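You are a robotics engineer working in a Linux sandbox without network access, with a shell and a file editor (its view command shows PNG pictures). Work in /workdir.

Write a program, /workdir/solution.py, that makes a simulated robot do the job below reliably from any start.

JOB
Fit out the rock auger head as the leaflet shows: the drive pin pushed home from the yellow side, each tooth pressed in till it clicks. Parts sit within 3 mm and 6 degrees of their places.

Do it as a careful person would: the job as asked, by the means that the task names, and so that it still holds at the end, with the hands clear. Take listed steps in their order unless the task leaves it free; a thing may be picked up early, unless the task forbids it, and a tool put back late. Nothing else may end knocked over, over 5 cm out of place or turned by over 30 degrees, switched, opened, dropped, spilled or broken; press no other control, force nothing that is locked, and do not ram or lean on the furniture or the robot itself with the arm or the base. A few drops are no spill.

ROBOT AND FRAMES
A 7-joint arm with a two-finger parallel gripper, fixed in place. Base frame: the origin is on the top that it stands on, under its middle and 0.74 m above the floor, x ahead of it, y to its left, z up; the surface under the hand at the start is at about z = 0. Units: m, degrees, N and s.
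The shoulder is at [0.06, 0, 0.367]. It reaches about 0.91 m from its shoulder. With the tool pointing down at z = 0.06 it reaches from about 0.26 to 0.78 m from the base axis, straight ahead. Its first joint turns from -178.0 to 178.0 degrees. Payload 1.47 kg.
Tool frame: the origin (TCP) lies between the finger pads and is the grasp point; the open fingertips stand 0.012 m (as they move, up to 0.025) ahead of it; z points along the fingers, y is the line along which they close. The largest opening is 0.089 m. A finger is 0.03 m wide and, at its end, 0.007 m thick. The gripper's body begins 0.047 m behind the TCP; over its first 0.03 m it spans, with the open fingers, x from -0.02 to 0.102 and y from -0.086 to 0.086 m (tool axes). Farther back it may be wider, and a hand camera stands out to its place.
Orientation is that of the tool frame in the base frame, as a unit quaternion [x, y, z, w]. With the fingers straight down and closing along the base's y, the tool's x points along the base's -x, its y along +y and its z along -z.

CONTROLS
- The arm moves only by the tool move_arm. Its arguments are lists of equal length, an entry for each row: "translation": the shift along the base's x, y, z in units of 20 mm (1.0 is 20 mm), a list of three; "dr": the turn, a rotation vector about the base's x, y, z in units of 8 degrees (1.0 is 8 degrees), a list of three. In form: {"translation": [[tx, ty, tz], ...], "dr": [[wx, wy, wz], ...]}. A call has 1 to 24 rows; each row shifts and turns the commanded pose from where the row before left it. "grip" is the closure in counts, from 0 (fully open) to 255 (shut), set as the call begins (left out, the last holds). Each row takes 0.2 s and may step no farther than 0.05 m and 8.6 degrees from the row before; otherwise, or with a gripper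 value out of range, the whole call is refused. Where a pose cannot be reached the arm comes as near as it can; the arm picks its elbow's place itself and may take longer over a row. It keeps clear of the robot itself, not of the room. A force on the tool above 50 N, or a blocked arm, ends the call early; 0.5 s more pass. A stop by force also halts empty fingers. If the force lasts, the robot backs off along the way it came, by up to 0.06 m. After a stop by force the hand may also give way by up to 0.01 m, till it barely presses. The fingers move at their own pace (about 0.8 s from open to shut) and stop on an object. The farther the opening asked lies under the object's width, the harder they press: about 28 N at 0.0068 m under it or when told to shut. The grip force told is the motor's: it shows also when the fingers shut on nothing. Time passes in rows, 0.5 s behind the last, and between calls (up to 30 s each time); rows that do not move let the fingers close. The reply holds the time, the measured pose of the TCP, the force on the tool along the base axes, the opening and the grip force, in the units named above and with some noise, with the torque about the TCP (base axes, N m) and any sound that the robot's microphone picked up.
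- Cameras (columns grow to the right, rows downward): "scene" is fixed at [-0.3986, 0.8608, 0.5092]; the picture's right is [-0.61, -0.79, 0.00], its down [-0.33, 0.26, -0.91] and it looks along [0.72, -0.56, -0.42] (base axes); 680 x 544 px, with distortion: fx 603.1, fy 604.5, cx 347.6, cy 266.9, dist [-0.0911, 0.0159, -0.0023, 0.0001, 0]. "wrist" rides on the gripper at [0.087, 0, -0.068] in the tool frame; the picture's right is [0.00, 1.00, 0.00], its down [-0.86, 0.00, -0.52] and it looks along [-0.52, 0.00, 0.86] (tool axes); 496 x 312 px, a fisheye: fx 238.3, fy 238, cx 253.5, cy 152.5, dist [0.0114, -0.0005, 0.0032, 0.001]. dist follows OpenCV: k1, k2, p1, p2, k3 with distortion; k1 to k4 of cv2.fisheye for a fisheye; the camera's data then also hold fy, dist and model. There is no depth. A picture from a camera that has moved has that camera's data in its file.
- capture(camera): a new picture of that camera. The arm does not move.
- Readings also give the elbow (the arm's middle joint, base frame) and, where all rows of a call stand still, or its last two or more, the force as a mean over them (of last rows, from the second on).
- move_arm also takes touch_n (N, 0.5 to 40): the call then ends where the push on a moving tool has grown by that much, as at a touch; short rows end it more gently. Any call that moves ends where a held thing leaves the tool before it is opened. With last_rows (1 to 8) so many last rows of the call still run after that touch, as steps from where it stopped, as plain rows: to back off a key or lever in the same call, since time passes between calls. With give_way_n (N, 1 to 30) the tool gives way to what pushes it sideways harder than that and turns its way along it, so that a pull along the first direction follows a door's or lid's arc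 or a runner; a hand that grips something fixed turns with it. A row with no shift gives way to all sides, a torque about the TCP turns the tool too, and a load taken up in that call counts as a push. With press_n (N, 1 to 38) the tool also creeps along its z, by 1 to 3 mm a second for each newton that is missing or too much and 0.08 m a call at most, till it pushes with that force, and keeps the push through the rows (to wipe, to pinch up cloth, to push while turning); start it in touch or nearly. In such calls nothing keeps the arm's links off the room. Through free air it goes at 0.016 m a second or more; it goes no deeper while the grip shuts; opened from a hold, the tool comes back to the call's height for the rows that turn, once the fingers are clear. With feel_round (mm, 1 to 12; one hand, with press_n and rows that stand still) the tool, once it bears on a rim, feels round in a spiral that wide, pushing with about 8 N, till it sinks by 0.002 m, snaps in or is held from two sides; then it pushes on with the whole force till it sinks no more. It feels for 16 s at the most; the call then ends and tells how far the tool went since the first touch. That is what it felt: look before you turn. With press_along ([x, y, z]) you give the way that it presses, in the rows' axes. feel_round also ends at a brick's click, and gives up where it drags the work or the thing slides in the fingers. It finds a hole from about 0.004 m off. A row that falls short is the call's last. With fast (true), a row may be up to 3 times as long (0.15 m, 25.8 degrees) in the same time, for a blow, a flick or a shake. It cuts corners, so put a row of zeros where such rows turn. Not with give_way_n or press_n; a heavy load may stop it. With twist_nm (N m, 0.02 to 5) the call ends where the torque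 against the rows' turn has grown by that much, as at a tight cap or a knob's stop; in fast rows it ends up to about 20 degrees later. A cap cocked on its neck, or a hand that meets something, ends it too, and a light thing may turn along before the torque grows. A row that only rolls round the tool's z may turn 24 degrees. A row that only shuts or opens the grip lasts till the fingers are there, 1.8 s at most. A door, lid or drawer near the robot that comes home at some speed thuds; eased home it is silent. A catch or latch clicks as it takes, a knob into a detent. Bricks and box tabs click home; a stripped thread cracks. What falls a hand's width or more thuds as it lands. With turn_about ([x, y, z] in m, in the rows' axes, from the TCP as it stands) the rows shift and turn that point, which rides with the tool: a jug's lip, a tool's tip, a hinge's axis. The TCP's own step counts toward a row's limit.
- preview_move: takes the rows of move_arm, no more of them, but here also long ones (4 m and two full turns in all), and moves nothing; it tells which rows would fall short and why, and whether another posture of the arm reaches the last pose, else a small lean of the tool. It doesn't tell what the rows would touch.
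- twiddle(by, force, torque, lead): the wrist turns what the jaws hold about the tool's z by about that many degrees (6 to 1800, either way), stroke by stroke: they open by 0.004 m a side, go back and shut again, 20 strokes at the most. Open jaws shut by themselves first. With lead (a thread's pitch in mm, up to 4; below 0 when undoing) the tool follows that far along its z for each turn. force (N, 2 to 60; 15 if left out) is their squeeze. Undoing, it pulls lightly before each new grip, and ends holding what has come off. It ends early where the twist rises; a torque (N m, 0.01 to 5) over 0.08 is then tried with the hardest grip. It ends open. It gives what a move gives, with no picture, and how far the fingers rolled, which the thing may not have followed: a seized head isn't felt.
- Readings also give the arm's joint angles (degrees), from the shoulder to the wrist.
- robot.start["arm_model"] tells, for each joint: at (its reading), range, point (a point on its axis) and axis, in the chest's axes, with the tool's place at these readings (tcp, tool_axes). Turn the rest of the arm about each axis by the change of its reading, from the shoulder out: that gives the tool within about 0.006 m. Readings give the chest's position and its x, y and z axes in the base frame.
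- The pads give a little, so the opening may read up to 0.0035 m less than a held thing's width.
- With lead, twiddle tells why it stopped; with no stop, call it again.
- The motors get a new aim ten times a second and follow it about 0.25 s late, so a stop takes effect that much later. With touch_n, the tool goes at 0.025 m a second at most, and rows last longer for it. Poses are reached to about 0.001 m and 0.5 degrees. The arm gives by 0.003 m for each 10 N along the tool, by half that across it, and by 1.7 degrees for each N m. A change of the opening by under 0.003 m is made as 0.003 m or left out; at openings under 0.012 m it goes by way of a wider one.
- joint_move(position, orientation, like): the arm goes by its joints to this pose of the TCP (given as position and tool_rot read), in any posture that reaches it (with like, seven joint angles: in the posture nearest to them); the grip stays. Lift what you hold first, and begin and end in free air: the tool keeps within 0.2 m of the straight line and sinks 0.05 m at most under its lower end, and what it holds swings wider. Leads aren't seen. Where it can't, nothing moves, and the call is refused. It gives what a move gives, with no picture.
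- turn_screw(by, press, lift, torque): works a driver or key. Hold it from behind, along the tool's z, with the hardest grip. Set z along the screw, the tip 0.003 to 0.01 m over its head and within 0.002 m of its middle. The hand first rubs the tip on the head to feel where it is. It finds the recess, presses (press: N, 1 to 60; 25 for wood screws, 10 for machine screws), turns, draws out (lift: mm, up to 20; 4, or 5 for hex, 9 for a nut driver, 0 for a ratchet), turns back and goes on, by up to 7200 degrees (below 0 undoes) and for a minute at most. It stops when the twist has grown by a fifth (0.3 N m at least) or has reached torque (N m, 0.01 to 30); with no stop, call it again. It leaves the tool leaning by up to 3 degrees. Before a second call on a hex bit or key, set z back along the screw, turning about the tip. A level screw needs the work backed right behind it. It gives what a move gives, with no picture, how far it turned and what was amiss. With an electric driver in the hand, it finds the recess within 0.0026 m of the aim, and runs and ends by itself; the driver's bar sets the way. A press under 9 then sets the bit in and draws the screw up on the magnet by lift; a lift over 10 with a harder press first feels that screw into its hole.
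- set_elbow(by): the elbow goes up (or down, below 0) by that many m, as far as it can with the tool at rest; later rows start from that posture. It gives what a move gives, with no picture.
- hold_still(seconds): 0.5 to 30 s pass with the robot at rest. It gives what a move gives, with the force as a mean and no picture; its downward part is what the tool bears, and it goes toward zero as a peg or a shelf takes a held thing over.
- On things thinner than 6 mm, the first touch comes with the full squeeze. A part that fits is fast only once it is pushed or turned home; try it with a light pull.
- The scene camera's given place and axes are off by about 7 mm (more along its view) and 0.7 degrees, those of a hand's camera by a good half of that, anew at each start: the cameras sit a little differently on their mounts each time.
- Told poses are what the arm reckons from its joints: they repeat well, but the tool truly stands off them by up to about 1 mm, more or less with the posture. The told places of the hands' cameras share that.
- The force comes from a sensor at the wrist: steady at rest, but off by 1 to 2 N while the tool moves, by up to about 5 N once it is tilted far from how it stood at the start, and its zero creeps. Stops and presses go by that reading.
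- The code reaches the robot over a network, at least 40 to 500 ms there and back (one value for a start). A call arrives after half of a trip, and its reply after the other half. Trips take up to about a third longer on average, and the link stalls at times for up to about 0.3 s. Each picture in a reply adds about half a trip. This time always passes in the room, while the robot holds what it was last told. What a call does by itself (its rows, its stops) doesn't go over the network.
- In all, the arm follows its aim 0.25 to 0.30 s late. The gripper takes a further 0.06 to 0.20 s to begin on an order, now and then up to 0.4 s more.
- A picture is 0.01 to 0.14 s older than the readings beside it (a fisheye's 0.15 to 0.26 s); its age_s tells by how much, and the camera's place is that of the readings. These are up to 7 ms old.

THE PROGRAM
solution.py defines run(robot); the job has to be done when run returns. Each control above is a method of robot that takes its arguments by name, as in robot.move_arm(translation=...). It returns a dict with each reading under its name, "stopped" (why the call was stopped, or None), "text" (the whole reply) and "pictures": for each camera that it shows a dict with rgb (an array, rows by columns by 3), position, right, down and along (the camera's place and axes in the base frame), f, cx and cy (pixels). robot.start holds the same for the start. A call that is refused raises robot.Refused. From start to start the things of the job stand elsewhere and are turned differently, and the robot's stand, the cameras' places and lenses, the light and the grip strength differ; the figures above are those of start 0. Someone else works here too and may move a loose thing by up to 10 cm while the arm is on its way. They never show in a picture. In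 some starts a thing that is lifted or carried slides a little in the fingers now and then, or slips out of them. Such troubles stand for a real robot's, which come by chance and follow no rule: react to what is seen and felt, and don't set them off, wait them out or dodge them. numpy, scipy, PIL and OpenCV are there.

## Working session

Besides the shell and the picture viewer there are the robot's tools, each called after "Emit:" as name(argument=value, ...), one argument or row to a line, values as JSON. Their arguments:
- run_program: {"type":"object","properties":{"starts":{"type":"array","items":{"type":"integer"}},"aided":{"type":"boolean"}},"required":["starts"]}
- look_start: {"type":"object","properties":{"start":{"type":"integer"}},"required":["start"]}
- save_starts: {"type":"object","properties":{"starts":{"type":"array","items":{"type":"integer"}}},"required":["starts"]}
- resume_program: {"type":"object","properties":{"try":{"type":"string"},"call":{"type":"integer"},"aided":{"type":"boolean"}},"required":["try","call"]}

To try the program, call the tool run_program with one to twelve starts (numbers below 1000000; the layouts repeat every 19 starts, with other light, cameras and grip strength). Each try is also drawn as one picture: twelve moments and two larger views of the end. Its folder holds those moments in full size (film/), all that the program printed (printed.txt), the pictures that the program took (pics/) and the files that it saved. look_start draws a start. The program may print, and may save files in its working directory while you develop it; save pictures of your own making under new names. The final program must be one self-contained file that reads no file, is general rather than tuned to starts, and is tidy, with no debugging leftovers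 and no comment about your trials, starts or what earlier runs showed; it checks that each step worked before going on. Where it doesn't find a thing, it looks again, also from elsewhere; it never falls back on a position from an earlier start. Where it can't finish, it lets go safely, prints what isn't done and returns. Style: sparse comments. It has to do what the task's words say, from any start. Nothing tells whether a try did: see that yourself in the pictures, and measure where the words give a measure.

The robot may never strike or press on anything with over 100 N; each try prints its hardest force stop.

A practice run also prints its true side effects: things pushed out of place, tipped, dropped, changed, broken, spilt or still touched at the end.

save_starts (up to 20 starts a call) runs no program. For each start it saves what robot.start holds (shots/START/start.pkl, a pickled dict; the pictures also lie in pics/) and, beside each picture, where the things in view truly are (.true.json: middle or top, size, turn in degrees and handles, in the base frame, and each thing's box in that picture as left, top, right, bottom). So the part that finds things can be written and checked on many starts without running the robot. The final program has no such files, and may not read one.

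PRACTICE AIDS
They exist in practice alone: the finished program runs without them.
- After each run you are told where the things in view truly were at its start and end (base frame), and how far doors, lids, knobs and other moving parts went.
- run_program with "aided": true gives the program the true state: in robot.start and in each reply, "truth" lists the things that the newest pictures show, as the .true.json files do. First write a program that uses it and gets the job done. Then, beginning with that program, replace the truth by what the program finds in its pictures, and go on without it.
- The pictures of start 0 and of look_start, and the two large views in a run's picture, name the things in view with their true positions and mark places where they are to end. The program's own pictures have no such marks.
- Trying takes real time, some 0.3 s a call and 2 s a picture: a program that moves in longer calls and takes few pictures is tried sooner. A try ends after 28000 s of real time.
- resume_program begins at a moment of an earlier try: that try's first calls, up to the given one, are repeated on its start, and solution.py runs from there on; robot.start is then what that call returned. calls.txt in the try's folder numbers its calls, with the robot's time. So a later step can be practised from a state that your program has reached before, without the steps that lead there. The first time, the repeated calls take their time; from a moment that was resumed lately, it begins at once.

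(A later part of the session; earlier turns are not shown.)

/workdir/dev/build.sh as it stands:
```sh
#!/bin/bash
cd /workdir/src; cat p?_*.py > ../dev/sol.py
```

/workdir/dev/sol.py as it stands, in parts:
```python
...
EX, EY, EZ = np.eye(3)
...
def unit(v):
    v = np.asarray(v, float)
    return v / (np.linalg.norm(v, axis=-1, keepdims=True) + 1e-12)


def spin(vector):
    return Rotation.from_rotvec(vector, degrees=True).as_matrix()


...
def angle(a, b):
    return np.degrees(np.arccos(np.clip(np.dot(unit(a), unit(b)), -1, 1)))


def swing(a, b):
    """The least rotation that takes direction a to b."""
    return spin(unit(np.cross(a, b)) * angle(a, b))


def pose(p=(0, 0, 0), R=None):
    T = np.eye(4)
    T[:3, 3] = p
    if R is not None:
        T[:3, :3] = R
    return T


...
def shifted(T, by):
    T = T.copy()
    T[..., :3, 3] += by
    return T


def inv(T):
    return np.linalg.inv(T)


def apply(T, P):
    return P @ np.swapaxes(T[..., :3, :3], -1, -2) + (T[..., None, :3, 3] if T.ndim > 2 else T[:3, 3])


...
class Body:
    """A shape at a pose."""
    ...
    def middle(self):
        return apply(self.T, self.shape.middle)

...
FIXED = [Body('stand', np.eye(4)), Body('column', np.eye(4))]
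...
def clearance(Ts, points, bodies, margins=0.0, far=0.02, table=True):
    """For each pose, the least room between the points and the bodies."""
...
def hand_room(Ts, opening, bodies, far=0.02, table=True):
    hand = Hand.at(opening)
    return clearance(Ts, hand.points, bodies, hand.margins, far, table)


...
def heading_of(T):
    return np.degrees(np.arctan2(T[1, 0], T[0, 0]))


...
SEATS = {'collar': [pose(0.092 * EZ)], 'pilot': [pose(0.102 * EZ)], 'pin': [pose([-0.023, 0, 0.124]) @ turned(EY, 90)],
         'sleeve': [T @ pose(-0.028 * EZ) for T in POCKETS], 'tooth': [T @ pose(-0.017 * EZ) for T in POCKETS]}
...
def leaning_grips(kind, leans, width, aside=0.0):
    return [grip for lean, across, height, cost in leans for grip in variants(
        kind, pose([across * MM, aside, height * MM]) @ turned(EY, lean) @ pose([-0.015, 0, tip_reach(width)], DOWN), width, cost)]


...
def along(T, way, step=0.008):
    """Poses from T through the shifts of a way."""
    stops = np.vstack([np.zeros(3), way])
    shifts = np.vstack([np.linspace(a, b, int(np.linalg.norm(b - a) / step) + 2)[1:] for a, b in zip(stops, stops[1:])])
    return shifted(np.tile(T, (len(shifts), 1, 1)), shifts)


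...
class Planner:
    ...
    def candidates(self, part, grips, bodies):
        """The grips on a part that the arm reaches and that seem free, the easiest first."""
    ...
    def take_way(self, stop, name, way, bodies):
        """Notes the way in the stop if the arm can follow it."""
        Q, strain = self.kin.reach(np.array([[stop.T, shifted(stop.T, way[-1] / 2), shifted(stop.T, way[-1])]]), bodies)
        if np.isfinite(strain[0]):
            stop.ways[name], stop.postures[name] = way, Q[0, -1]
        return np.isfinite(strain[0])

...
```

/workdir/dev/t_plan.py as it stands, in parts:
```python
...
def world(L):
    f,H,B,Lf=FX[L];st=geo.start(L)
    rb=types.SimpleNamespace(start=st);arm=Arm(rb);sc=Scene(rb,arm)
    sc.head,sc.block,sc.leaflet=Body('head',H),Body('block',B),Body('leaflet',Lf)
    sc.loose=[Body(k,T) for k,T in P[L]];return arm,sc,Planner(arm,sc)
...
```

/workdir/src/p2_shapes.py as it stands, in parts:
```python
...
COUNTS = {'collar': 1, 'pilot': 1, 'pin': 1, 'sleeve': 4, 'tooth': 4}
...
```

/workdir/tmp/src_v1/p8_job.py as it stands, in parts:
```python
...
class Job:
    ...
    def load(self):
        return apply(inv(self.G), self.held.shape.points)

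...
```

```bash
cd /workdir; cat src/p7_plan.py
```

```text
# ---------------------------------------------------------------- choosing grips

DEPTHS = {'collar': 0.048, 'pilot': 0.038, 'pin': 0.042, 'sleeve': 0.028, 'tooth': 0.026}
SEATS = {'collar': [pose(0.092 * EZ)], 'pilot': [pose(0.102 * EZ)], 'pin': [pose([-0.023, 0, 0.124]) @ turned(EY, 90)],
         'sleeve': [T @ pose(-0.028 * EZ) for T in POCKETS], 'tooth': [T @ pose(-0.017 * EZ) for T in POCKETS]}
# Where a part can be pinched: height on its axis and width (mm). The first is the one for fitting it.
HANDLES = {'collar': [(5, 56)], 'pilot': [(32, 38)], 'pin': [(52, 16), (33, 9), (20, 9)], 'sleeve': [(32.5, 34), (14, 23)],
           'tooth': [(42, 25), (29, 28), (17, 15), (7, 15)]}
# For fitting: the hand's lean from the part's axis, the fingertips' leading corner (across and along, mm), and a cost.
LEANS = {'collar': [(0, 15, 1.8, 0), (12, 9, 1.8, 0.6), (24, 6, 1.6, 1.2)],
         'pilot': [(0, 15, 21, 0), (15, 15, 18, 0.2), (23, 13, 20, 0.3), (30, 12, 15, 0.4), (45, 8, 12, 0.7), (60, 0, 10, 1)],
         'pin': [(90, -5, 44, 0.2), (78, 0.8, 44, 0)],
         'sleeve': [(0, 15, 29, 0), (15, 10, 28.5, 0.3), (30, 7, 28.8, 0.7), (45, 4, 28.8, 1.2), (60, 1, 28.8, 1.5)],
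         'tooth': [(0, 15, 33.5, 0), (35, 13.5, 28.5, 0.3), (45, 10.5, 29, 0), (60, 4.5, 33, 0.2), (75, -2.5, 33.5, 0.6)]}
# The same for pushing on a part's end with the fingertips.
PUSHES = {'collar': [(0, 15, 10, 0), (10, 8, 9, 0.6)], 'pilot': [(0, 15, 86, 0)], 'pin': [(75, -3, 62, 0.1), (60, -2, 62, 0), (45, -1, 62, 0), (25, 0, 62, 0)],
          'sleeve': [(0, 15, 37, 0), (15, 12, 37, 0.5)], 'tooth': [(0, 15, 74, 0), (12, 14.7, 71, 0.6)]}
# For setting down: tilt and roll at rest, a further tilt from which the part falls to that, and a cost.
LAYS = {'collar': [(0, 0, 0, 0)], 'pilot': [(0, 0, 0, 0), (90, 0, 0, 1), (90, 90, 0, 1)], 'pin': [(86, 0, 0, 0), (86, 0, 25, 1)],
        'sleeve': [(0, 0, 0, 0), (79, 0, 0, 1), (79, 0, 18, 1.4), (79, 0, 35, 2)], 'tooth': [(93, 0, 0, 0), (93, 0, -25, 1.5)]}
HOVER, ALOFT = 0.014, 0.003


class Grip:
    """A tool pose in the part's frame, in all the rolls round the part's axis that come to the same."""

    def __init__(self, kind, G, width, cost=0.0):
        step = {'pilot': 180, 'pin': 90}.get(kind, 10)
        self.rolls = np.array([turned(EZ, roll) for roll in range(0, 360, step)]) @ G
        self.width, self.cost = width, cost


def variants(kind, G, width, cost):
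    return [Grip(kind, turned(EZ, roll) @ G @ turned(EZ, flip), width, cost)
            for roll in (0, 90)[:1 + (kind == 'pilot')] for flip in (0, 180)[:1 + (G[2, 2] > -0.999)]]


def leaning_grips(kind, leans, width, aside=0.0):
    return [grip for lean, across, height, cost in leans for grip in variants(
        kind, pose([across * MM, aside, height * MM]) @ turned(EY, lean) @ pose([-0.015, 0, tip_reach(width)], DOWN), width, cost)]


def fitting_grips(kind):
    return leaning_grips(kind, LEANS[kind], HANDLES[kind][0][1] * MM)


def pushing_grips(kind):
    return leaning_grips(kind, PUSHES[kind], 0.038 * (kind == 'collar'), 0.003 * (kind in ('pilot', 'tooth')))


def squared(G):
    """The grip as the closing fingers leave it: the part midway between the pads and square to them."""
    P = inv(G)
    height = -P[:3, 3] @ P[:3, 2]
    R = swing(P[:3, 2], P[:3, 2] * [1, 0, 1]) @ P[:3, :3]
    R = swing(max((*R.T[:2], *-R.T[:2]), key=lambda face: face[1]), EY) @ R
    return inv(pose((P[:3, 3] + height * P[:3, 2]) * [1, 0, 1] - height * R[:, 2], R))


def lean_cost(Ts):
    return (np.arccos(-Ts[:, 2, 2].clip(-1, 1)) / 1.1) ** 2


def laying_cost(kind, grip):
    """The least that it costs to set a part down from this grip."""
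    best = 4.0
    for tilt, roll, more, cost in LAYS[kind]:
        Ts = resting(kind, tilt + more, roll) @ grip.rolls
        clear = apply(Ts, Hand.at(grip.width + 0.008).corners)[..., 2].min(1) > 0
        best = np.min(cost + 0.5 * lean_cost(Ts[clear]), initial=best)
    return best


@functools.lru_cache(None)
def carrying_grips(kind):
    grips, part = [], Body(kind, np.eye(4))
    depths = {'pilot': (4, 13), 'pin': (-2, 3.5, 6)}.get(kind, (3.5, 8, 13))
    for (z, width), lean, side, depth in itertools.product(HANDLES[kind], range(0, 181, 15), (0, -9, 9), depths):
        G = pose(z * MM * EZ) @ turned(EY, lean) @ pose([side * MM, 0, tip_reach(width * MM) - depth * MM], DOWN)
        if (depth > 0 or width == 16) and hand_room(G[None], width * MM, [part], table=False)[0] > -0.0004:
            cost = abs(side) / 25 + 0.6 * (depth < 5) + abs(z - part.middle[2] / MM) / 35
            for twist in (0, -12, 12) if kind in ('pilot', 'pin') else (0,):
                grips += variants(kind, turned(EZ, twist) @ G, width * MM, cost + abs(twist) / 10)
    for grip in grips:
        grip.cost += laying_cost(kind, grip)
    return grips


def along(T, way, step=0.008):
    """Poses from T through the shifts of a way."""
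    stops = np.vstack([np.zeros(3), way])
    shifts = np.vstack([np.linspace(a, b, int(np.linalg.norm(b - a) / step) + 2)[1:] for a, b in zip(stops, stops[1:])])
    return shifted(np.tile(T, (len(shifts), 1, 1)), shifts)


class Stop:
    """One end of a carry: the part there, the grip G and tool pose T, the opening, and the ways out when empty and loaded."""

    def __init__(self, part, G, width, cost):
        self.part, self.G, self.T, self.width, self.cost = part, G, part.T @ G, width, cost
        self.opening, self.stroke, self.ways, self.postures = None, None, {}, {}

    def path(self, name):
        return [shifted(self.T, shift) for shift in self.ways[name]]


def cheapest(stops):
    return min(filter(None, stops), key=lambda stop: stop.cost, default=None)


class Planner:
    def __init__(self, arm, scene):
        self.kin, self.scene = arm.kin, scene
        self.failed = []

    def candidates(self, part, grips, bodies):
        """The grips on a part that the arm reaches and that seem free, the easiest first."""
        G = np.concatenate([grip.rolls for grip in grips])
        widths, cost = np.array([(grip.width, grip.cost) for grip in grips for _ in grip.rolls]).T
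        Ts = part.T @ G
        ok = Ts[:, 2, 2] < -0.15
        for T in self.failed:
            ok &= (np.abs(Ts - T) * [1, 1, 1, 8]).max((1, 2)) > 0.2
        for width in set(widths):
            i = np.flatnonzero(ok & (widths == width))
            if len(i):
                ok[i] = apply(Ts[i], Hand.at(width).corners)[..., 2].min(1) > 0.0012
            i = i[ok[i]]
            if len(i):
                ok[i] = clearance(Ts[i], Hand.at(width + 0.007).corners, bodies, far=0.002) > 0
        cost[~ok] = np.inf
        if ok.any():
            cost[ok] += self.kin.reach(Ts[ok, None], bodies)[1] + lean_cost(Ts[ok])
        return [Stop(part, G[i], widths[i], cost[i]) for i in np.argsort(cost) if np.isfinite(cost[i])]

    def take_way(self, stop, name, way, bodies):
        """Notes the way in the stop if the arm can follow it."""
        Q, strain = self.kin.reach(np.array([[stop.T, shifted(stop.T, way[-1] / 2), shifted(stop.T, way[-1])]]), bodies)
        if np.isfinite(strain[0]):
            stop.ways[name], stop.postures[name] = way, Q[0, -1]
        return np.isfinite(strain[0])

    def on_table(self, stop, bodies):
        """Finds the opening and the ways in and out for a grip on a resting part; returns what they cost."""
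        T, part = stop.T, stop.part
        gaps = [(gap, hand_room(T[None], stop.width + gap, bodies, 0.012, False)[0]) for gap in (0.018, 0.012, 0.008)
                if hand_room(T[None], stop.width + gap, [part])[0] > 0.001]
        gap, room = max(gaps, key=lambda g: min(g[0] / 2, g[1] - 0.001), default=(0, 0))
        if room < 0.0015:
            return np.inf
        stop.opening, back = stop.width + gap, -T[:3, 2]
        asides = [unit((T[:3, 3] - p) * [1, 1, 0]) for p in (self.scene.head.T[:3, 3], 0.05 * EX)]
        ways = [[0.08 * unit(back + EZ)], [0.08 * back], [0.08 * EZ], [0.03 * back, 0.03 * back + 0.06 * EZ]]
        ways += [[0.005 * EZ, 0.008 * EZ + d * v, 0.08 * EZ + d * v] for v in asides for d in (0.02, 0.04)]
        ways += [[0.08 * unit(back + 0.5 * v)] for v in asides] + [[0.06 * back - 0.02 * asides[1]], [0.05 * back]]
        load = apply(inv(stop.G), part.shape.points)
        leeway = max(0, 0.005 - clearance(T[None], load, bodies, far=0.012, table=False)[0])
        best = {'empty': 0, 'loaded': 0}
        for way in ways:
            Ts = along(T, way)
            free = hand_room(Ts, stop.opening, bodies, 0.012, False).min()
            if free < min(best.values()) + 0.0012:
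                continue
            rooms = {'empty': free * (hand_room(Ts, stop.opening, [part], table=False).min() > 0.001),
                     'loaded': min(free, clearance(Ts, load, bodies, far=0.012, table=False).min() + leeway)}
            for name, value in rooms.items():
                if value > best[name] + 0.0012 and self.take_way(stop, name, way, bodies):
                    best[name] = value
            if min(best.values()) > max(min(room, 0.006) - 0.0012, 0):
                break
        least = min(room, gap / 2, 0.007, *best.values())
        return 2 * (1 - least / 0.007) ** 2 if least > 0 else np.inf

    def in_seat(self, stop, bodies):
        """The same for a part in its seat."""
        T, axis = stop.T, stop.part.axis
        stop.opening, way = stop.width + 0.009, [(DEPTHS[stop.part.kind] + HOVER) * axis]
        if min(hand_room(T[None], w, bodies)[0] for w in (stop.width, stop.opening)) < 0.0003:
            return np.inf
        room = hand_room(along(shifted(T, 0.005 * axis), way), stop.opening, bodies, 0.012).min()
        if room > 0.002 and self.take_way(stop, 'loaded', way, bodies):
            for way in ([0.06 * unit(axis - T[:3, 2])], [-0.06 * T[:3, 2]], [0.06 * axis], [0.01 * axis, 0.01 * axis + 0.05 * EZ]):
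                if hand_room(along(T, way), stop.opening, bodies + [stop.part]).min() > 0.002:
                    if self.take_way(stop, 'empty', way, bodies):
                        return 2 * (1 - min(room, 0.006) / 0.006) ** 2
        return np.inf

    def best_stop(self, part, grips, seated=False, limit=np.inf, skip=()):
        bodies, best = [b for b in self.scene.bodies(part) if b not in skip] + FIXED, None
        for stop in self.candidates(part, grips, bodies)[:150]:
            if stop.cost >= limit:
                break
            stop.cost += (self.in_seat if seated else self.on_table)(stop, bodies)
            if stop.cost < limit:
                best, limit = stop, stop.cost - 0.05
        return best

    def direct(self, parts, seats, limit):
        """The cheapest first stop from which a single grip takes one of the parts to one of the seats."""
        best = None
        for grip in sorted(fitting_grips(parts[0].kind), key=lambda g: g.cost):
            pick = cheapest(self.best_stop(part, [grip], False, limit) for part in parts)
            put = pick and cheapest(self.best_stop(seat, [grip], True, limit - pick.cost + grip.cost) for seat in seats)
            if put:
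                best, limit = pick, pick.cost + put.cost - grip.cost - 0.05
        return best

    def pick(self, kind, seats):
        """A stop for taking up a part to fit it or to lay it anew, else for making room round it."""
        parts = [p for p in self.scene.loose if p.kind == kind]
        stop = self.direct(parts, seats, 2.0) or cheapest(self.best_stop(p, carrying_grips(kind)) for p in parts)
        for part in parts:
            near = [p for p in self.scene.loose if p.kind != kind and np.linalg.norm(p.middle - part.middle) < 0.13]
            if not stop and not (near and self.best_stop(part, carrying_grips(kind), skip=near)):
                stop = self.drag(part)
            for other in sorted(near, key=lambda p: np.linalg.norm(p.middle - part.middle)):
                stop = stop or self.best_stop(other, carrying_grips(other.kind))
            stop = stop or self.drag(part)
        if not stop:
            self.failed.clear()
            self.scene.loose.remove(parts[0])
            raise Trouble('no grip on the %s can be reached' % NAMES[kind])
        return stop

    def drag(self, part):
        """A stop for drawing a part out of a tight place with a fingertip on its top."""
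        bodies, P = self.scene.bodies(part) + FIXED, apply(part.T, part.shape.points)
        top, strokes = P[P[:, 2] > P[:, 2].max() - 0.002].mean(0), []
        for stroke in (spin(EZ * a) @ [0.06, 0, 0] for a in range(0, 360, 20)):
            room = clearance(along(part.T, [stroke]), part.shape.points, bodies, far=0.08, table=False)
            if room.min() > -0.002:
                strokes.append((0.2 * abs(np.linalg.norm(top + stroke - 0.06 * EX) - 0.5) - room[-1], len(strokes), stroke))
        grips = leaning_grips('spot', [(lean, 0, 0, 0) for lean in range(10, 71, 10)], 0.0)
        for _, _, stroke in sorted(strokes)[:4]:
            way = [0.01 * EZ, 0.01 * EZ + stroke, 0.05 * EZ + 1.3 * stroke]
            for stop in self.candidates(Body(part.kind, pose(top - 0.05 * stroke)), grips, bodies)[:60]:
                Ts = np.concatenate([along(stop.T, way), along(stop.T, [-0.005 * EZ, stroke - 0.005 * EZ])])
                if hand_room(Ts, 0.0, bodies).min() > 0.002 and self.take_way(stop, 'empty', way, bodies):
                    stop.part, stop.opening, stop.stroke = part, 0.0, stroke
                    return stop

    def put(self, grip, seats):
        """The best stop, with its seat, for fitting a held part; it may have to be let go a little short."""
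        for short in (0, 0.003, 0.006):
            stops = [(self.best_stop(Body(seat.kind, shifted(seat.T, short * seat.axis)), [grip], True, 3.5), seat) for seat in seats]
            if any(stop for stop, _ in stops):
                return min((pair for pair in stops if pair[0]), key=lambda pair: pair[0].cost)
        return None, None

    def places(self):
        """Free places on the table, the best first."""
        X = self.scene.ground
        room = np.min([b.distance(X + z * EZ, 0.12) for b in self.scene.bodies() + FIXED for z in (0.01, 0.08)], 0)
        cost = 12 * (0.12 - room) + 4 * np.abs(np.linalg.norm(X - 0.06 * EX, axis=1) - 0.5)
        chosen = []
        for i in np.argsort(cost):
            if room[i] > 0.05 and len(chosen) < 4 and all(np.linalg.norm(X[i] - p) > 0.08 for p in chosen):
                chosen.append(X[i])
        return chosen

    def set_down(self, part, grip, seats):
        """A stop just over the table that leaves a held part easier to fit; its rest is the part as it then lies."""
        fallback = None
        for place in self.places():
            puts, outward = [], np.degrees(np.arctan2(place[1], place[0] - 0.06))
            for tilt, roll, more, cost in LAYS[part.kind]:
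                for heading in (180, 135, -135, 90, -90) if tilt or part.kind == 'pilot' else (0,):
                    at = pose(place) @ turned(EZ, outward + heading)
                    goal = Body(part.kind, shifted(at @ resting(part.kind, tilt + more, roll), ALOFT * EZ))
                    put = self.best_stop(goal, [grip])
                    if put:
                        put.rest = Body(part.kind, at @ resting(part.kind, tilt, roll))
                        puts.append((put.cost + cost, len(puts), put))
            for _, _, put in sorted(puts):
                if not seats or self.direct([put.rest], seats, 1.8):
                    return put
                fallback = fallback or put
        return fallback
```

```bash
cd /workdir; cat src/p8_job.py; cat dev/hook.py; cat dev/t_nogrip2.py
```

```text
# ---------------------------------------------------------------- the job

SEATED = 0.0025


class Seat(Body):
    """A part's place on the head, and what is known of the part in it."""
    clicked = home = doubted = False
    pushes = 0


class Job:
    def __init__(self, robot):
        self.robot, self.arm = robot, Arm(robot)
        self.scene = Scene(robot, self.arm)
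        self.planner = Planner(self.arm, self.scene)
        self.held = self.G = self.width = self.last_seen = None
        self.attempts, self.way_out, self.seats = 0, [], []

    def open_seats(self, kind):
        return [seat for seat in self.seats if seat.kind == kind and seat not in self.scene.fitted]

    def unfinished(self):
        left = {kind: n - sum(seat.kind == kind and seat.home for seat in self.seats) for kind, n in COUNTS.items()}
        return ['%d x %s' % (n, NAMES[kind]) for kind, n in left.items() if n]

    def work(self):
        self.persist(self.scene.survey, 3)
        self.seats = [Seat(kind, self.scene.head.T @ S) for kind in COUNTS for S in SEATS[kind]]
        for _ in range(3):
            for kind, count in COUNTS.items():
                self.persist(lambda: self.fit_all(kind), 8 + 4 * count)
            if self.persist(self.inspect, 2):
                return

    def persist(self, step, tries):
        for _ in range(tries):
            try:
                return step()
            except (Trouble, self.robot.Refused) as trouble:
                print('Setback:', trouble)
                self.recover()
        raise Stuck('too many setbacks')

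    def fit_all(self, kind):
        for _ in range(10 + 8 * COUNTS[kind]):
            unsure = [seat for seat in self.scene.fitted if not seat.home and seat.pushes < 4]
            if self.held:
                self.deliver(kind)
            elif unsure:
                self.drive_home(unsure[0])
            elif self.open_seats(kind):
                self.fetch(kind)
            else:
                return
        raise Stuck('no headway with the ' + NAMES[kind])

    def inspect(self):
        """Looks at the finished head; the pilot point and the teeth vouch for what lies under them."""
        shots, fine = self.scene.seat_views(), True
        for seat in self.seats:
            if seat.kind in ('pilot', 'pin', 'tooth') and seat.home and not seat.doubted:
                gap = self.scene.standing_out(seat, shots)
                if gap is None or gap > 0.004:
                    seat.home, seat.doubted, seat.pushes, fine = False, True, 0, False
        return fine

    def withdraw(self):
        """Sets down what is still held and takes the hand well clear."""
        self.recover()
        if self.held:
            self.deliver(None)
        if self.scene.head:
            self.scene.view(self.scene.head.T[:3, 3], 0.45)

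    def recover(self):
        """Backs out of where the hand is and notes a part that has left the fingers."""
        arm = self.arm
        arm.settle()
        if self.held and arm.opening < 0.004:
            self.last_seen, self.held = (self.held.kind, arm.wake), None
        if self.way_out:
            arm.touch(self.way_out, 25, 0.005)
        elif hand_room(arm.T[None], arm.opening, self.scene.bodies())[0] < 0.01:
            arm.touch([shifted(arm.aim, 0.04 * EZ)], 10, 0.005)
        self.way_out = []

    def leave(self, **options):
        self.arm.go(self.way_out, 0.01, **options)
        self.way_out = []

    # -- taking up

    def fetch(self, kind):
        scene = self.scene
        if self.last_seen and scene.missing(self.last_seen[0]):
            self.retrieve(*self.last_seen)
        elif any(part.kind == kind for part in scene.loose):
            stop = self.planner.pick(kind, self.open_seats(kind))
            if stop.stroke is not None:
                self.drag(stop)
            elif self.approach(stop):
                self.take(stop)
        elif not self.retrieve(kind) and not self.retrieve(kind, scene.head.middle):
            raise Stuck('the %s was not found' % NAMES[kind])

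    def retrieve(self, kind, near=None):
        """Looks for a lost part, also in the seats if it was lost near them."""
        scene, self.last_seen = self.scene, None
        self.arm.grip(0.06)
        if near is not None and np.linalg.norm((near - scene.head.middle)[:2]) < 0.11:
            shots = scene.seat_views()
            for seat in self.open_seats(kind):
                if not seat.pushes and scene.standing_out(seat, shots) is not None:
                    scene.fitted.append(seat)
                    return True
        return scene.search(kind, near)

    def approach(self, stop):
        """Goes over the part and looks; tells whether the grip is still good."""
        arm, scene, part = self.arm, self.scene, stop.part
        planned, self.last_seen = part.T, (part.kind, part.middle)
        arm.grip(stop.opening)
        self.reach(stop, 'empty')
        if part not in scene.update([scene.shoot()], part.middle, 0.2) and part in scene.loose:
            scene.update([scene.view(part.middle, 0.24)], part.middle, 0.2)
            if part in scene.loose and apart(part.T, planned)[0] < 0.005:
                self.reach(stop, 'empty')
        shift, turn = apart(part.T, planned)
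        if part not in scene.loose or shift > 0.005 or turn > 8:
            return False
        stop.T = part.T @ stop.G
        path = np.concatenate([stop.T[None], along(stop.T, stop.ways['empty'])])
        return hand_room(path, stop.opening, scene.bodies(part), table=False).min() > 0.0003

    def reach(self, stop, way):
        """Travels to where the way to a stop begins."""
        path = stop.path(way)[::-1]
        load = apply(inv(self.G), self.held.shape.points) if self.held else None
        try:
            self.arm.travel(stop.postures[way], path[0], self.scene.bodies(), load)
            if not self.arm.allows(path[1:] + [stop.T]):
                raise Trouble('the arm cannot reach in there')
        except Trouble:
            if not self.held or self.holding():
                self.planner.failed.append(stop.T)
            raise

    def take(self, stop):
        arm, part = self.arm, stop.part
        self.scene.loose.remove(part)
        self.way_out = stop.path('empty')
        if arm.touch(self.way_out[-2::-1] + [stop.T], 7, 0.005) and apart(arm.T, stop.T)[0] > 0.0025:
            self.planner.failed.append(stop.T)
            raise Trouble('something is in the way of the fingers')
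        arm.grip(0)
        if abs(arm.opening - stop.width) > 0.0045:
            arm.grip(stop.opening)
            self.planner.failed.append(stop.T)
            raise Trouble('the %s was missed' % NAMES[part.kind])
        self.held, self.G, self.width, self.attempts = part, squared(inv(part.T) @ arm.T), arm.opening, 0
        self.way_out = stop.path('loaded')
        self.leave(touch_n=15)
        self.look_in_hand()

    def drag(self, stop):
        arm, part = self.arm, stop.part
        arm.grip(0)
        self.reach(stop, 'empty')
        self.planner.failed.append(stop.T)
        self.scene.loose.remove(part)
        self.last_seen, self.way_out = (part.kind, part.middle + stop.stroke), stop.path('empty')
        arm.touch(self.way_out[-2::-1] + [shifted(stop.T, -0.005 * EZ)], 5, 0.004)
        if apart(arm.T, stop.T)[0] < 0.008:
            arm.touch([shifted(arm.aim, stop.stroke - 0.001 * EZ)], 15, 0.005)
        self.way_out[0] = shifted(arm.aim, 0.008 * EZ)
        self.leave()

    def holding(self):
        return abs(self.arm.opening - self.width) < 0.004

    def look_in_hand(self):
        """Measures how the held part sits in the fingers; returns the picture."""
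        part = self.held
        if not self.holding():
            raise Trouble('the %s has slipped out' % NAMES[part.kind])
        shot = self.scene.shoot()
        part.T = shot.tool @ inv(self.G)
        fit_held(part, shot, self.scene.bodies())
        self.G, self.width = inv(part.T) @ shot.tool, shot.opening
        return shot

    # -- putting in

    def deliver(self, kind):
        """Fits the held part if that can be done, else sets it down."""
        part, seats = self.held, self.open_seats(kind) if self.held.kind == kind else []
        grip, stop = Grip(part.kind, self.G, self.width), None
        self.attempts += 1
        if self.holding() and seats and self.attempts <= 4:
            stop, seat = self.planner.put(grip, seats)
            if stop:
                return self.insert(stop, seat)
        if self.holding() and self.attempts <= 6:
            stop = self.planner.set_down(part, grip, seats)
        return self.set_down(stop) if stop else self.abandon()

    def carry(self, stop):
        """Carries the part to a stop and looks; returns the picture and how the tool has shifted on the part."""
        before = self.G
        self.reach(stop, 'loaded')
        shot = self.look_in_hand()
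        shift, turn = apart(before, self.G)
        if shift > 0.004 or turn > 7:
            raise Trouble('the %s has slid in the fingers' % NAMES[self.held.kind])
        return shot, inv(before) @ self.G

    def let_go(self, stop):
        self.arm.grip(stop.opening)
        self.held, self.way_out = None, [shifted(self.arm.aim, shift) for shift in stop.ways['empty']]
        self.leave()

    def set_down(self, stop):
        arm, scene, part = self.arm, self.scene, self.held
        stop.T = stop.T @ self.carry(stop)[1]
        self.way_out = stop.path('loaded')
        arm.touch(self.way_out[-2::-1] + [stop.T, shifted(stop.T, -(ALOFT + 0.004) * EZ)], 3, 0.004)
        if not self.holding() or apart(arm.T, stop.T)[0] > 0.009:
            self.planner.failed.append(stop.T)
            raise Trouble('the %s did not come down on the table' % NAMES[part.kind])
        part.T, part.spread, part.floor = stop.rest.T, ON_TOP, 0.0
        scene.loose.append(part)
        self.last_seen = (part.kind, part.middle)
        self.let_go(stop)
        scene.update([scene.shoot()], part.middle, 0.2)

    def abandon(self):
        """Lowers the held part on a free place, however it sits in the fingers, and lets go."""
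        arm, part = self.arm, self.held
        poses = [pose(place + 0.12 * EZ, spin(EZ * a) @ DOWN) for place in self.planner.places() for a in range(0, 360, 45)]
        if poses:
            with contextlib.suppress(Trouble):
                self.scene.visit(np.array(poses), np.arange(len(poses)) // 8 * 0.3, apply(inv(self.G), part.shape.points))
        self.way_out = [arm.aim]
        arm.touch([shifted(arm.aim, (0.028 - arm.aim[2, 3]) * EZ)], 3, 0.004)
        arm.grip(arm.opening + 0.02)
        self.last_seen, self.held = (part.kind, arm.T[:3, 3]), None
        self.leave()

    def head_shift(self, shot):
        """Where the head seems to be from this posture of the arm, against where it was found."""
        head = Body('head', self.scene.head.T)
        fit([head], [(1, 1, 1, 0, 0, 0)], [shot], self.scene.fitted + [self.held] * bool(self.held), (3, 2, 1.5))
        return head.middle - self.scene.head.middle

    def insert(self, stop, seat):
        arm, kind, axis, depth = self.arm, seat.kind, seat.axis, DEPTHS[seat.kind]
        shot, slide = self.carry(stop)
        T = shifted(stop.T @ slide, seat.middle - stop.part.middle + self.head_shift(shot))

        def gap():
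            if not self.holding():
                raise Trouble('the %s has slipped out' % NAMES[kind])
            return (arm.T[:3, 3] - T[:3, 3]) @ axis

        self.way_out, clicks = [shifted(T, (depth + HOVER) * axis)], arm.clicks
        arm.touch([shifted(T, -0.003 * axis)])
        if gap() > 0.004:
            arm.press(-axis, 10, 1.6 + 50 * min(gap(), 0.06), give_way_n=2)
            if gap() > 0.008:
                arm.press(-axis, 14, 1, feel_round=4)
            arm.ease(-axis)
        if gap() > 0.4 * depth:
            raise Trouble('the %s did not go in' % NAMES[kind])
        if kind == 'tooth' and arm.clicks == clicks:
            arm.press(-axis, 25, 2.4, give_way_n=4)
            arm.ease(-axis)
        self.scene.fitted.append(seat)
        seat.clicked, seat.pushes, felt = arm.clicks > clicks, 0, gap()
        self.let_go(stop)
        seen = self.scene.standing_out(seat, [self.scene.shoot()])
        if seen is not None and kind != 'pin':
            seat.home = seat.clicked if kind == 'tooth' else max(felt, seen - 0.001) < SEATED

    def drive_home(self, seat):
        """Pushes on a part's end with the fingertips, which also feel how deep it sits."""
        arm, scene, axis = self.arm, self.scene, seat.axis
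        seat.pushes += 1
        stop = self.planner.best_stop(seat, pushing_grips(seat.kind), True)
        if stop is None:
            raise Trouble('the end of the %s cannot be reached' % NAMES[seat.kind])
        arm.grip(stop.width)
        self.reach(stop, 'loaded')
        T = shifted(stop.T, self.head_shift(scene.shoot()))
        self.way_out, clicks = stop.path('loaded'), arm.clicks
        if not arm.touch([shifted(T, -0.006 * axis)], 4, 0.004):
            scene.fitted.remove(seat)
            seat.clicked, self.last_seen = False, (seat.kind, seat.middle)
            raise Trouble('the %s is not in its seat' % NAMES[seat.kind])
        seat.clicked &= (arm.T[:3, 3] - T[:3, 3]) @ axis < 0.003
        tight = seat.kind == 'tooth' and not seat.clicked
        arm.press(-axis, 38 if tight or seat.pushes > 1 else 20, 3, give_way_n=5)
        if tight and arm.clicks == clicks:
            arm.send([shifted(arm.aim, -d * axis) for d in (0.001, 0.002, 0.0025, 0.0025)])
        gap = (arm.T[:3, 3] - T[:3, 3]) @ axis
        arm.ease(-axis)
        self.leave()
        seat.clicked |= arm.clicks > clicks
        seat.home = (seat.clicked or gap < 0 < seat.pushes - 1) if seat.kind == 'tooth' else gap < SEATED


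def run(robot):
    job = Job(robot)
    try:
        job.work()
    except Exception as error:
        print('Stopped:', error)
    with contextlib.suppress(Stuck):
        job.persist(job.withdraw, 8)
    print('Not done: ' + ', '.join(job.unfinished()) if job.unfinished() else 'The auger head is fitted out.')


# ---- dev hooks
import pickle, time, traceback
LOG=[];JOB=[None];_out=open('log.txt','w');TRUTH=[None]
np.set_printoptions(precision=2,suppress=True,linewidth=200)
def log(*a):
    print('%6.1f'%(JOB[0].arm.reply['time_s'] if JOB[0] else 0),*a,file=_out,flush=True)
def wrap(cls,name,after=None,before=None):
    f=getattr(cls,name)
    def g(self,*a,**k):
        st=before(self,*a,**k) if before else None
        r=f(self,*a,**k)
        if after: after(self,r,st,*a,**k)
        return r
    setattr(cls,name,g)
def _shot(self,s,st):
    j=JOB[0]
    LOG.append(dict(raw=np.clip(s.raw+.5,0,255).astype(np.uint8),told=s.tool@self.mount,T=s.T,tool=s.tool,opening=s.opening,gain=self.gain,t=self.arm.reply['time_s'],
      bodies=[(b.kind,b.T.copy()) for b in self.bodies()],nfit=len(self.fitted),held=j and j.held and (j.held.kind,j.G.copy()),truth=TRUTH[0]))
wrap(Scene,'shoot',_shot)
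def sid(): return '#%d'%(len(LOG)-1)
def _init(self,r,st,robot):
    JOB[0]=self
wrap(Job,'__init__',_init)
def _note(self,r,st,reply):
    if reply.get('heard'): log('   HEARD',reply['heard'])
    if reply.get('stopped') and 'as much as was asked' not in reply['stopped']: log('   STOPPED',reply['stopped'][:110],self.T[:3,3],self.opening)
wrap(Arm,'note',_note)
REF=[None]
def rel():
    a=JOB[0].arm
    if REF[0] is None: return ''
    T,S=REF[0];R=S[:3,:3]
    return 'p%s r%s F%s w%.1f'%(np.round((a.T[:3,3]-T[:3,3])@R*1e3,1),np.round(spin_of(a.T[:3,:3]@T[:3,:3].T)@R,1),np.round(np.array(a.reply['ft_force'])@R,0),a.opening*1e3)
def _hs(self,r,st,shot): 
    HS[0]=r;log('   head shift',r*1e3)
HS=[np.zeros(3)];wrap(Job,'head_shift',_hs)
def _touch_b(self,poses,force=4,step=0.003):
    if CUR[0] is not None and force==4: REF[0]=(shifted(poses[-1],CUR[0][1]*CUR[0][0].axis),CUR[0][0].T)
wrap(Arm,'touch',lambda self,r,st,*a,**k: log('   touch',r,rel()) if CUR[0] is not None else (log('   touch',a[1:],r,'%.1f'%(1e3*apart(self.T,a[0][-1])[0])) if r else None),_touch_b)
wrap(Arm,'press',lambda self,r,st,d,f,s,**k: log('   press',f,'feel' if 'feel_round' in k else '',rel()))
CUR=[None]
def _ins(self,stop,seat): CUR[0]=(seat,0.003);REF[0]=None;log('INSERT',seat.kind,self.seats.index(seat),'cost %.1f short %.0f'%(stop.cost,1e3*np.linalg.norm(seat.middle-stop.part.middle)))
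def _clr(self,*a,**k):
    if len(a)>2: log('   home',a[-1].home)
    CUR[0]=None
wrap(Job,'insert',_clr,_ins)
def _dh(self,seat): CUR[0]=(seat,0.006);REF[0]=None;log('DRIVE',seat.kind,self.seats.index(seat))
wrap(Job,'drive_home',_clr,_dh)
wrap(Job,'recover',None,lambda self:(_clr(self),log('RECOVER',traceback.format_exc().strip().split('\n')[-1][:150])))
def _ap_b(self,stop):
    log('PICK',stop.part.kind,stop.part.middle,'lean %d%s w%.0f cost %.1f'%(round(angle(-stop.G[:3,2],EZ)),'ts'[int(stop.G[2,0]<-1e-6)],stop.width*1e3,stop.cost));return stop.part.T
wrap(Job,'approach',lambda self,r,T,stop: log('   looked',sid(),r,'%.1fmm %.1fdeg'%(apart(T,stop.part.T)[0]*1e3,apart(T,stop.part.T)[1]),'' if stop.part in self.scene.loose else 'GONE',len(self.scene.loose)),_ap_b)
def _lh(self,r,G):
    E=inv(self.G)@G;m=self.held.shape.middle
    LOG[-1]['G']=self.G.copy();LOG[-1]['G0']=G
    log('   in hand',sid(),np.round((apply(inv(self.G),m)-apply(inv(G),m))*1e3,1),np.round(spin_of(E[:3,:3]),1),'%.2f %d w%.1f'%(self.held.share,self.held.count,self.arm.opening*1e3))
wrap(Job,'look_in_hand',_lh,lambda self:self.G)
wrap(Job,'set_down',None,lambda self,stop: log('SETDOWN',stop and (stop.part.middle,round(stop.cost,1))))
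wrap(Job,'abandon',None,lambda self: log('ABANDON'))
wrap(Scene,'examine',lambda self,r,st,*a: log('   examined',a,sid(),[(p.middle,round(angle(p.axis,EZ))) for p in r]))
_w=Job.work
def _work(self):
    try: _w(self)
    except Exception: log('CRASH',traceback.format_exc());raise
Job.work=_work
wrap(Scene,'standing_out',lambda self,r,st,seat,shots: log('   standing',seat.kind,sid(),None if r is None else '%.1f'%(r*1e3)))
wrap(Scene,'survey',lambda self,r,st: log('SURVEY',len(self.loose)))
wrap(Scene,'search',lambda self,r,st,*a: log('SEARCHED',a,r,sid(),[(p.middle,round(angle(p.axis,EZ))) for p in self.loose if p.kind==a[0]]))
_run=run
def run(robot):
    cap=robot.capture
    class R:
        def __getattr__(s,n): return getattr(robot,n)
        def capture(s,**k):
            r=cap(**k);TRUTH[0]=r.get('truth');return r
    try: _run(R())
    finally:
        j=JOB[0];log('END',j.unfinished(),'cpu %.0f'%time.process_time())
        pickle.dump(dict(shots=LOG,head=j.scene.head and j.scene.head.T,fix=j.scene.fix),open('log.pkl','wb'))
from t_plan import *
from multiprocessing import Pool
def one(r):
    seed,kind,tilt,rad,c,T=r;arm,sc,pl=world(seed%19);sc.loose=[]
    for k in COUNTS:
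        seats=[Body(k,sc.head.T@S) for S in SEATS[k]]
        if k==kind: break
        sc.fitted+=seats
    b=Body(kind,T);sc.loose=[b];s=pl.drag(b)
    return '%s %d %s'%(kind,rad*1e3,s and 'lean %d -> r%d'%(angle(s.T[:3,2],-EZ),1e3*np.linalg.norm((b.middle+s.stroke-sc.head.middle)[:2])))
R=[r for r in pickle.load(open('nogrip.pkl','rb')) if np.isinf(r[4])]
with Pool(2) as p: print(' | '.join(sorted(p.map(one,R))))
```

```bash
cd /workdir/dev; ./build.sh; cat t_plan.py t_nogrip.py; time python3 t_nogrip2.py
```

```text
from data import *
import time,types
P=pickle.load(open('parts.pkl','rb'));FX=pickle.load(open('fx.pkl','rb'))
def world(L):
    f,H,B,Lf=FX[L];st=geo.start(L)
    rb=types.SimpleNamespace(start=st);arm=Arm(rb);sc=Scene(rb,arm)
    sc.head,sc.block,sc.leaflet=Body('head',H),Body('block',B),Body('leaflet',Lf)
    sc.loose=[Body(k,T) for k,T in P[L]];return arm,sc,Planner(arm,sc)
if __name__=='__main__':
  for L in [int(a) for a in sys.argv[1:]] or range(19):
    arm,sc,pl=world(L);t=time.time();print('L',L)
    for kind in COUNTS:
        G=list(grips(kind));names=[('%d%s'%(g[0],'ts'[f]))+(str(r) if kind=='pilot' else '') for g in GRIPS[kind] for f in range(1+(g[0]>0)) for r in range(1+(kind=='pilot'))]
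        def row(stops): return ' '.join('%s:%.1f'%(n,s.cost+c) for n,s,(_,c) in zip(names,stops,G) if s)
        parts=[p for p in sc.loose if p.kind==kind]
        for p in parts:
            print('  pick',kind,p.middle[:2],row([pl.best_stop(p,r,sc.bodies(p)) for r,c in G]))
        for p in parts: sc.loose.remove(p)
        new=[Body(kind,sc.head.T@S) for S in SEATS[kind]]
        for b in new:
            print('  seat',kind,row([pl.best_stop(b,r,sc.bodies()+[o for o in new if o is not b],True) for r,c in G]))
        sc.fitted+=new
    print('%.0fs'%(time.time()-t),flush=True)
from t_plan import *
from multiprocessing import Pool
def one(seed):
    rng=np.random.default_rng(seed);L=seed%19;arm,sc,pl=world(L);sc.loose=[]
    kind=rng.choice(['collar','pilot','pin','sleeve','sleeve','tooth','tooth']);tilt,roll=RESTS[kind][rng.integers(len(RESTS[kind])) if kind in('pilot','sleeve') else 0]
    for k in COUNTS:
        seats=[Body(k,sc.head.T@S) for S in SEATS[k]]
        if k==kind: break
        sc.fitted+=seats
    while True:
        r,a=rng.uniform(0.08,0.17),rng.uniform(-110,110)
        T=pose(sc.head.T[:3,3]+spin(EZ*a)@sc.head.T[:3,0]*r)@turned(EZ,rng.uniform(0,360))@resting(kind,tilt,roll)
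        if clearance(T[None],SHAPES[kind].points,sc.bodies()+FIXED,table=False)[0]>0: break
    sc.loose=[Body(kind,T)]
    try: s=pl.pick(kind,seats);c=s.cost
    except Trouble: c=np.inf
    return seed,kind,tilt,r,c,T
if __name__=='__main__':
    with Pool(2) as p: R=p.map(one,range(260))
    pickle.dump(R,open('nogrip.pkl','wb'))
    for key in sorted({(r[1],r[2]) for r in R}):
        print(key,[(lo,'%d/%d'%(sum(np.isinf(r[4]) for r in R if r[1:3]==key and lo<=r[3]*1e3<lo+15),sum(1 for r in R if r[1:3]==key and lo<=r[3]*1e3<lo+15))) for lo in range(80,170,15)])
collar 104 None | collar 106 None | collar 108 None | collar 113 None | collar 117 lean 40 -> r177 | collar 118 lean 40 -> r176 | collar 119 lean 50 -> r122 | collar 122 lean 30 -> r140 | collar 124 lean 30 -> r134 | collar 127 lean 30 -> r145 | collar 99 None | pilot 123 None | pilot 126 None | pilot 130 None | pilot 134 lean 10 -> r194 | pilot 137 lean 10 -> r197 | pin 103 None | pin 103 None | pin 105 None | pin 106 None | pin 106 lean 50 -> r137 | pin 110 None | pin 115 None | pin 116 None | pin 116 lean 50 -> r172 | pin 121 lean 50 -> r152 | pin 126 None | pin 128 lean 60 -> r186 | pin 132 None | pin 134 lean 20 -> r186 | pin 144 lean 20 -> r142 | pin 145 lean 20 -> r147 | pin 92 None | sleeve 100 None | sleeve 102 None | sleeve 103 None | sleeve 104 None | sleeve 104 None | sleeve 110 None | sleeve 114 None | sleeve 127 None | tooth 101 None | tooth 104 None | tooth 108 None | tooth 110 None | tooth 121 lean 70 -> r161 | tooth 127 lean 50 -> r152 | tooth 127 lean 50 -> r180 | tooth 143 lean 10 -> r154 | tooth 86 None | tooth 95 None | tooth 95 None | tooth 99 None
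real	0m49.412s
user	1m33.764s
sys	0m2.049s
```

View /workdir/start0/pics/000_scene.png

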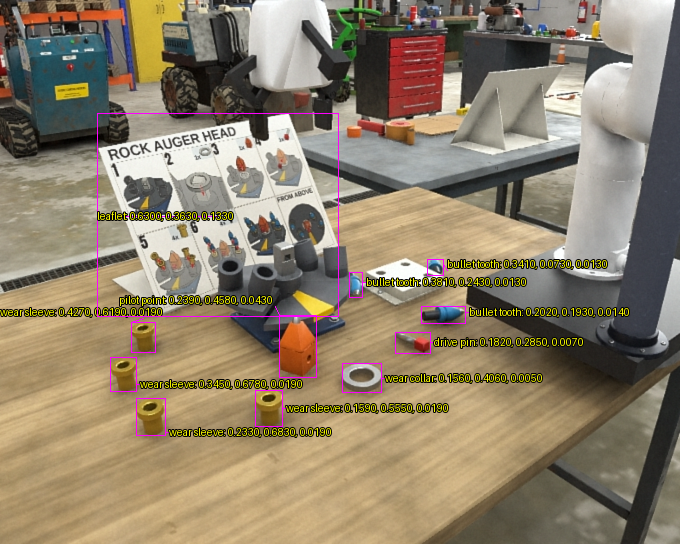

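```bash
cd /workdir/dev; cat > t_nudge.py <<'EOF'
from t_plan import *
from multiprocessing import Pool
def nudge(self, part, mode):
    bodies, P = self.scene.bodies(part) + FIXED, apply(part.T, part.shape.points)
    top, strokes = P[P[:, 2] > P[:, 2].max() - 0.002].mean(0), []
    for stroke in (spin(EZ * a) @ [0.07, 0, 0] for a in range(0, 360, 20)):
        room = clearance(along(part.T, [stroke]), part.shape.points, bodies, far=0.08, table=False)
        if room.min() > -0.002:
            strokes.append((0.2 * abs(np.linalg.norm(top + stroke - 0.06 * EX) - 0.5) - room[-1], len(strokes), stroke))
    grips = leaning_grips('spot', [(lean, 0, 0, 0) for lean in range(10, 81, 10)], 0.0)
    why=[len(strokes),0,0,0]
    for _, _, stroke in sorted(strokes):
        d=unit(stroke)
        if mode=='top': spots=[top]
        else:
            ext=((part.middle-P)@d).max()
            spots=[np.r_[part.middle[:2],0.004]-d*(ext+0.02)+np.cross(EZ,d)*s for s in (0,-0.012,0.012)]
        for spot in spots:
          stops=self.candidates(Body(part.kind, pose(spot)), grips, bodies+[part]*(mode!='top'))
          why[1]+=len(stops)
          for stop in stops[:40]:
            if hand_room(along(shifted(stop.T,-0.002*EZ), [stroke]), 0.0, bodies).min()<0.001: continue
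            why[2]+=1
            back=-stop.T[:3,2]
            for way in ([0.06*back],[0.04*unit(back*[1,1,0])+0.005*EZ,0.04*unit(back*[1,1,0])+0.06*back]):
              if hand_room(np.concatenate([along(stop.T,way),along(shifted(stop.T,stroke),way)]), 0.0, bodies).min() > 0.002 and self.take_way(stop, 'empty', way, bodies):
                stop.stroke=stroke
                return stop,why
    return None,why
def one(r):
    seed,kind,tilt,rad,c,T=r;arm,sc,pl=world(seed%19);sc.loose=[]
    for k in COUNTS:
        seats=[Body(k,sc.head.T@S) for S in SEATS[k]]
        if k==kind: break
        sc.fitted+=seats
    b=Body(kind,T);sc.loose=[b];out='%s %d b%d'%(kind,rad*1e3,heading_of(pose(R=swing(EX,(inv(sc.head.T)@T)[:3,3]*[1,1,0]))))
    for mode in ('top','side'):
        t=time.time();s,why=nudge(pl,b,mode)
        out+='  %s %s %.0fs'%(mode,'lean %d r%d'%(angle(s.T[:3,2],-EZ),1e3*np.linalg.norm((b.middle+s.stroke-sc.head.middle)[:2])) if s else why[:3],time.time()-t)
    return out
R=[r for r in pickle.load(open('nogrip.pkl','rb')) if np.isinf(r[4])]
with Pool(2) as p: print('\n'.join(sorted(p.map(one,R,1))))
EOF
time python3 t_nudge.py
```

```text
collar 104 b70  top lean 40 r126 0s  side lean 50 r159 2s
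collar 106 b-3  top lean 40 r160 0s  side lean 50 r160 1s
collar 108 b-83  top lean 50 r177 1s  side lean 50 r146 2s
collar 113 b-87  top lean 40 r182 0s  side lean 60 r169 1s
collar 117 b-99  top lean 30 r181 0s  side lean 60 r171 1s
collar 118 b-89  top lean 30 r185 0s  side lean 60 r177 1s
collar 119 b78  top lean 30 r126 0s  side lean 30 r126 0s
collar 122 b75  top lean 30 r124 0s  side lean 30 r124 0s
collar 124 b84  top lean 30 r138 0s  side lean 40 r138 1s
collar 127 b80  top lean 30 r150 0s  side lean 30 r150 0s
collar 99 b90  top [8, 104, 15] 2s  side lean 50 r147 1s
pilot 123 b-123  top [10, 580, 16] 4s  side lean 30 r169 0s
pilot 126 b58  top [10, 1260, 55] 4s  side lean 40 r180 1s
pilot 130 b-103  top lean 40 r188 1s  side lean 40 r188 0s
pilot 134 b49  top lean 10 r204 0s  side lean 30 r131 1s
pilot 137 b-7  top lean 10 r206 0s  side lean 30 r201 0s
pin 103 b-49  top [11, 44, 0] 1s  side [11, 572, 6] 5s
pin 103 b73  top [11, 88, 0] 2s  side lean 30 r121 2s
pin 105 b5  top [11, 99, 10] 2s  side lean 50 r155 4s
pin 106 b-97  top [9, 99, 13] 2s  side lean 40 r150 2s
pin 106 b76  top lean 40 r144 0s  side lean 50 r125 1s
pin 110 b-82  top lean 50 r177 1s  side lean 60 r177 0s
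pin 115 b80  top [6, 30, 0] 1s  side lean 40 r128 1s
pin 116 b0  top lean 30 r186 0s  side lean 60 r186 0s
pin 116 b51  top lean 40 r164 0s  side lean 40 r164 1s
pin 121 b122  top lean 40 r174 0s  side lean 40 r174 0s
pin 126 b-86  top lean 40 r174 0s  side lean 30 r174 0s
pin 128 b-71  top lean 20 r196 0s  side lean 60 r196 0s
pin 132 b90  top [8, 32, 0] 1s  side lean 60 r176 4s
pin 134 b32  top lean 10 r195 0s  side lean 40 r195 0s
pin 144 b83  top lean 20 r144 0s  side lean 30 r144 1s
pin 145 b80  top lean 20 r150 0s  side lean 30 r150 0s
pin 92 b-21  top [9, 0, 0] 0s  side lean 60 r134 1s
sleeve 100 b77  top [9, 45, 0] 1s  side lean 50 r118 0s
sleeve 102 b6  top [10, 440, 0] 4s  side lean 50 r142 1s
sleeve 103 b-99  top [11, 66, 0] 1s  side [11, 214, 5] 4s
sleeve 104 b-25  top [10, 710, 1] 4s  side lean 50 r149 1s
sleeve 104 b20  top [10, 100, 0] 1s  side lean 40 r144 1s
sleeve 110 b-80  top [12, 924, 28] 5s  side lean 40 r141 1s
sleeve 114 b118  top [10, 540, 13] 6s  side lean 30 r124 1s
sleeve 127 b-102  top lean 30 r192 0s  side lean 50 r189 2s
tooth 101 b-76  top [11, 33, 8] 2s  side lean 50 r152 2s
tooth 104 b-80  top [11, 11, 0] 1s  side [11, 219, 4] 5s
tooth 108 b-71  top [11, 66, 0] 1s  side lean 40 r153 1s
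tooth 110 b-36  top [10, 50, 0] 1s  side lean 50 r176 0s
tooth 121 b89  top lean 30 r169 0s  side lean 50 r169 0s
tooth 127 b-76  top lean 20 r196 0s  side lean 50 r196 1s
tooth 127 b52  top lean 30 r158 0s  side lean 40 r158 0s
tooth 143 b114  top lean 20 r137 1s  side lean 20 r158 3s
tooth 86 b-108  top [9, 9, 0] 1s  side [9, 31, 0] 2s
tooth 95 b41  top [10, 230, 20] 2s  side lean 60 r136 1s
tooth 95 b55  top lean 70 r152 0s  side lean 60 r132 2s
tooth 99 b-4  top [11, 198, 0] 3s  side lean 60 r143 5s
real	1m7.478s
user	2m9.644s
sys	0m1.698s
```

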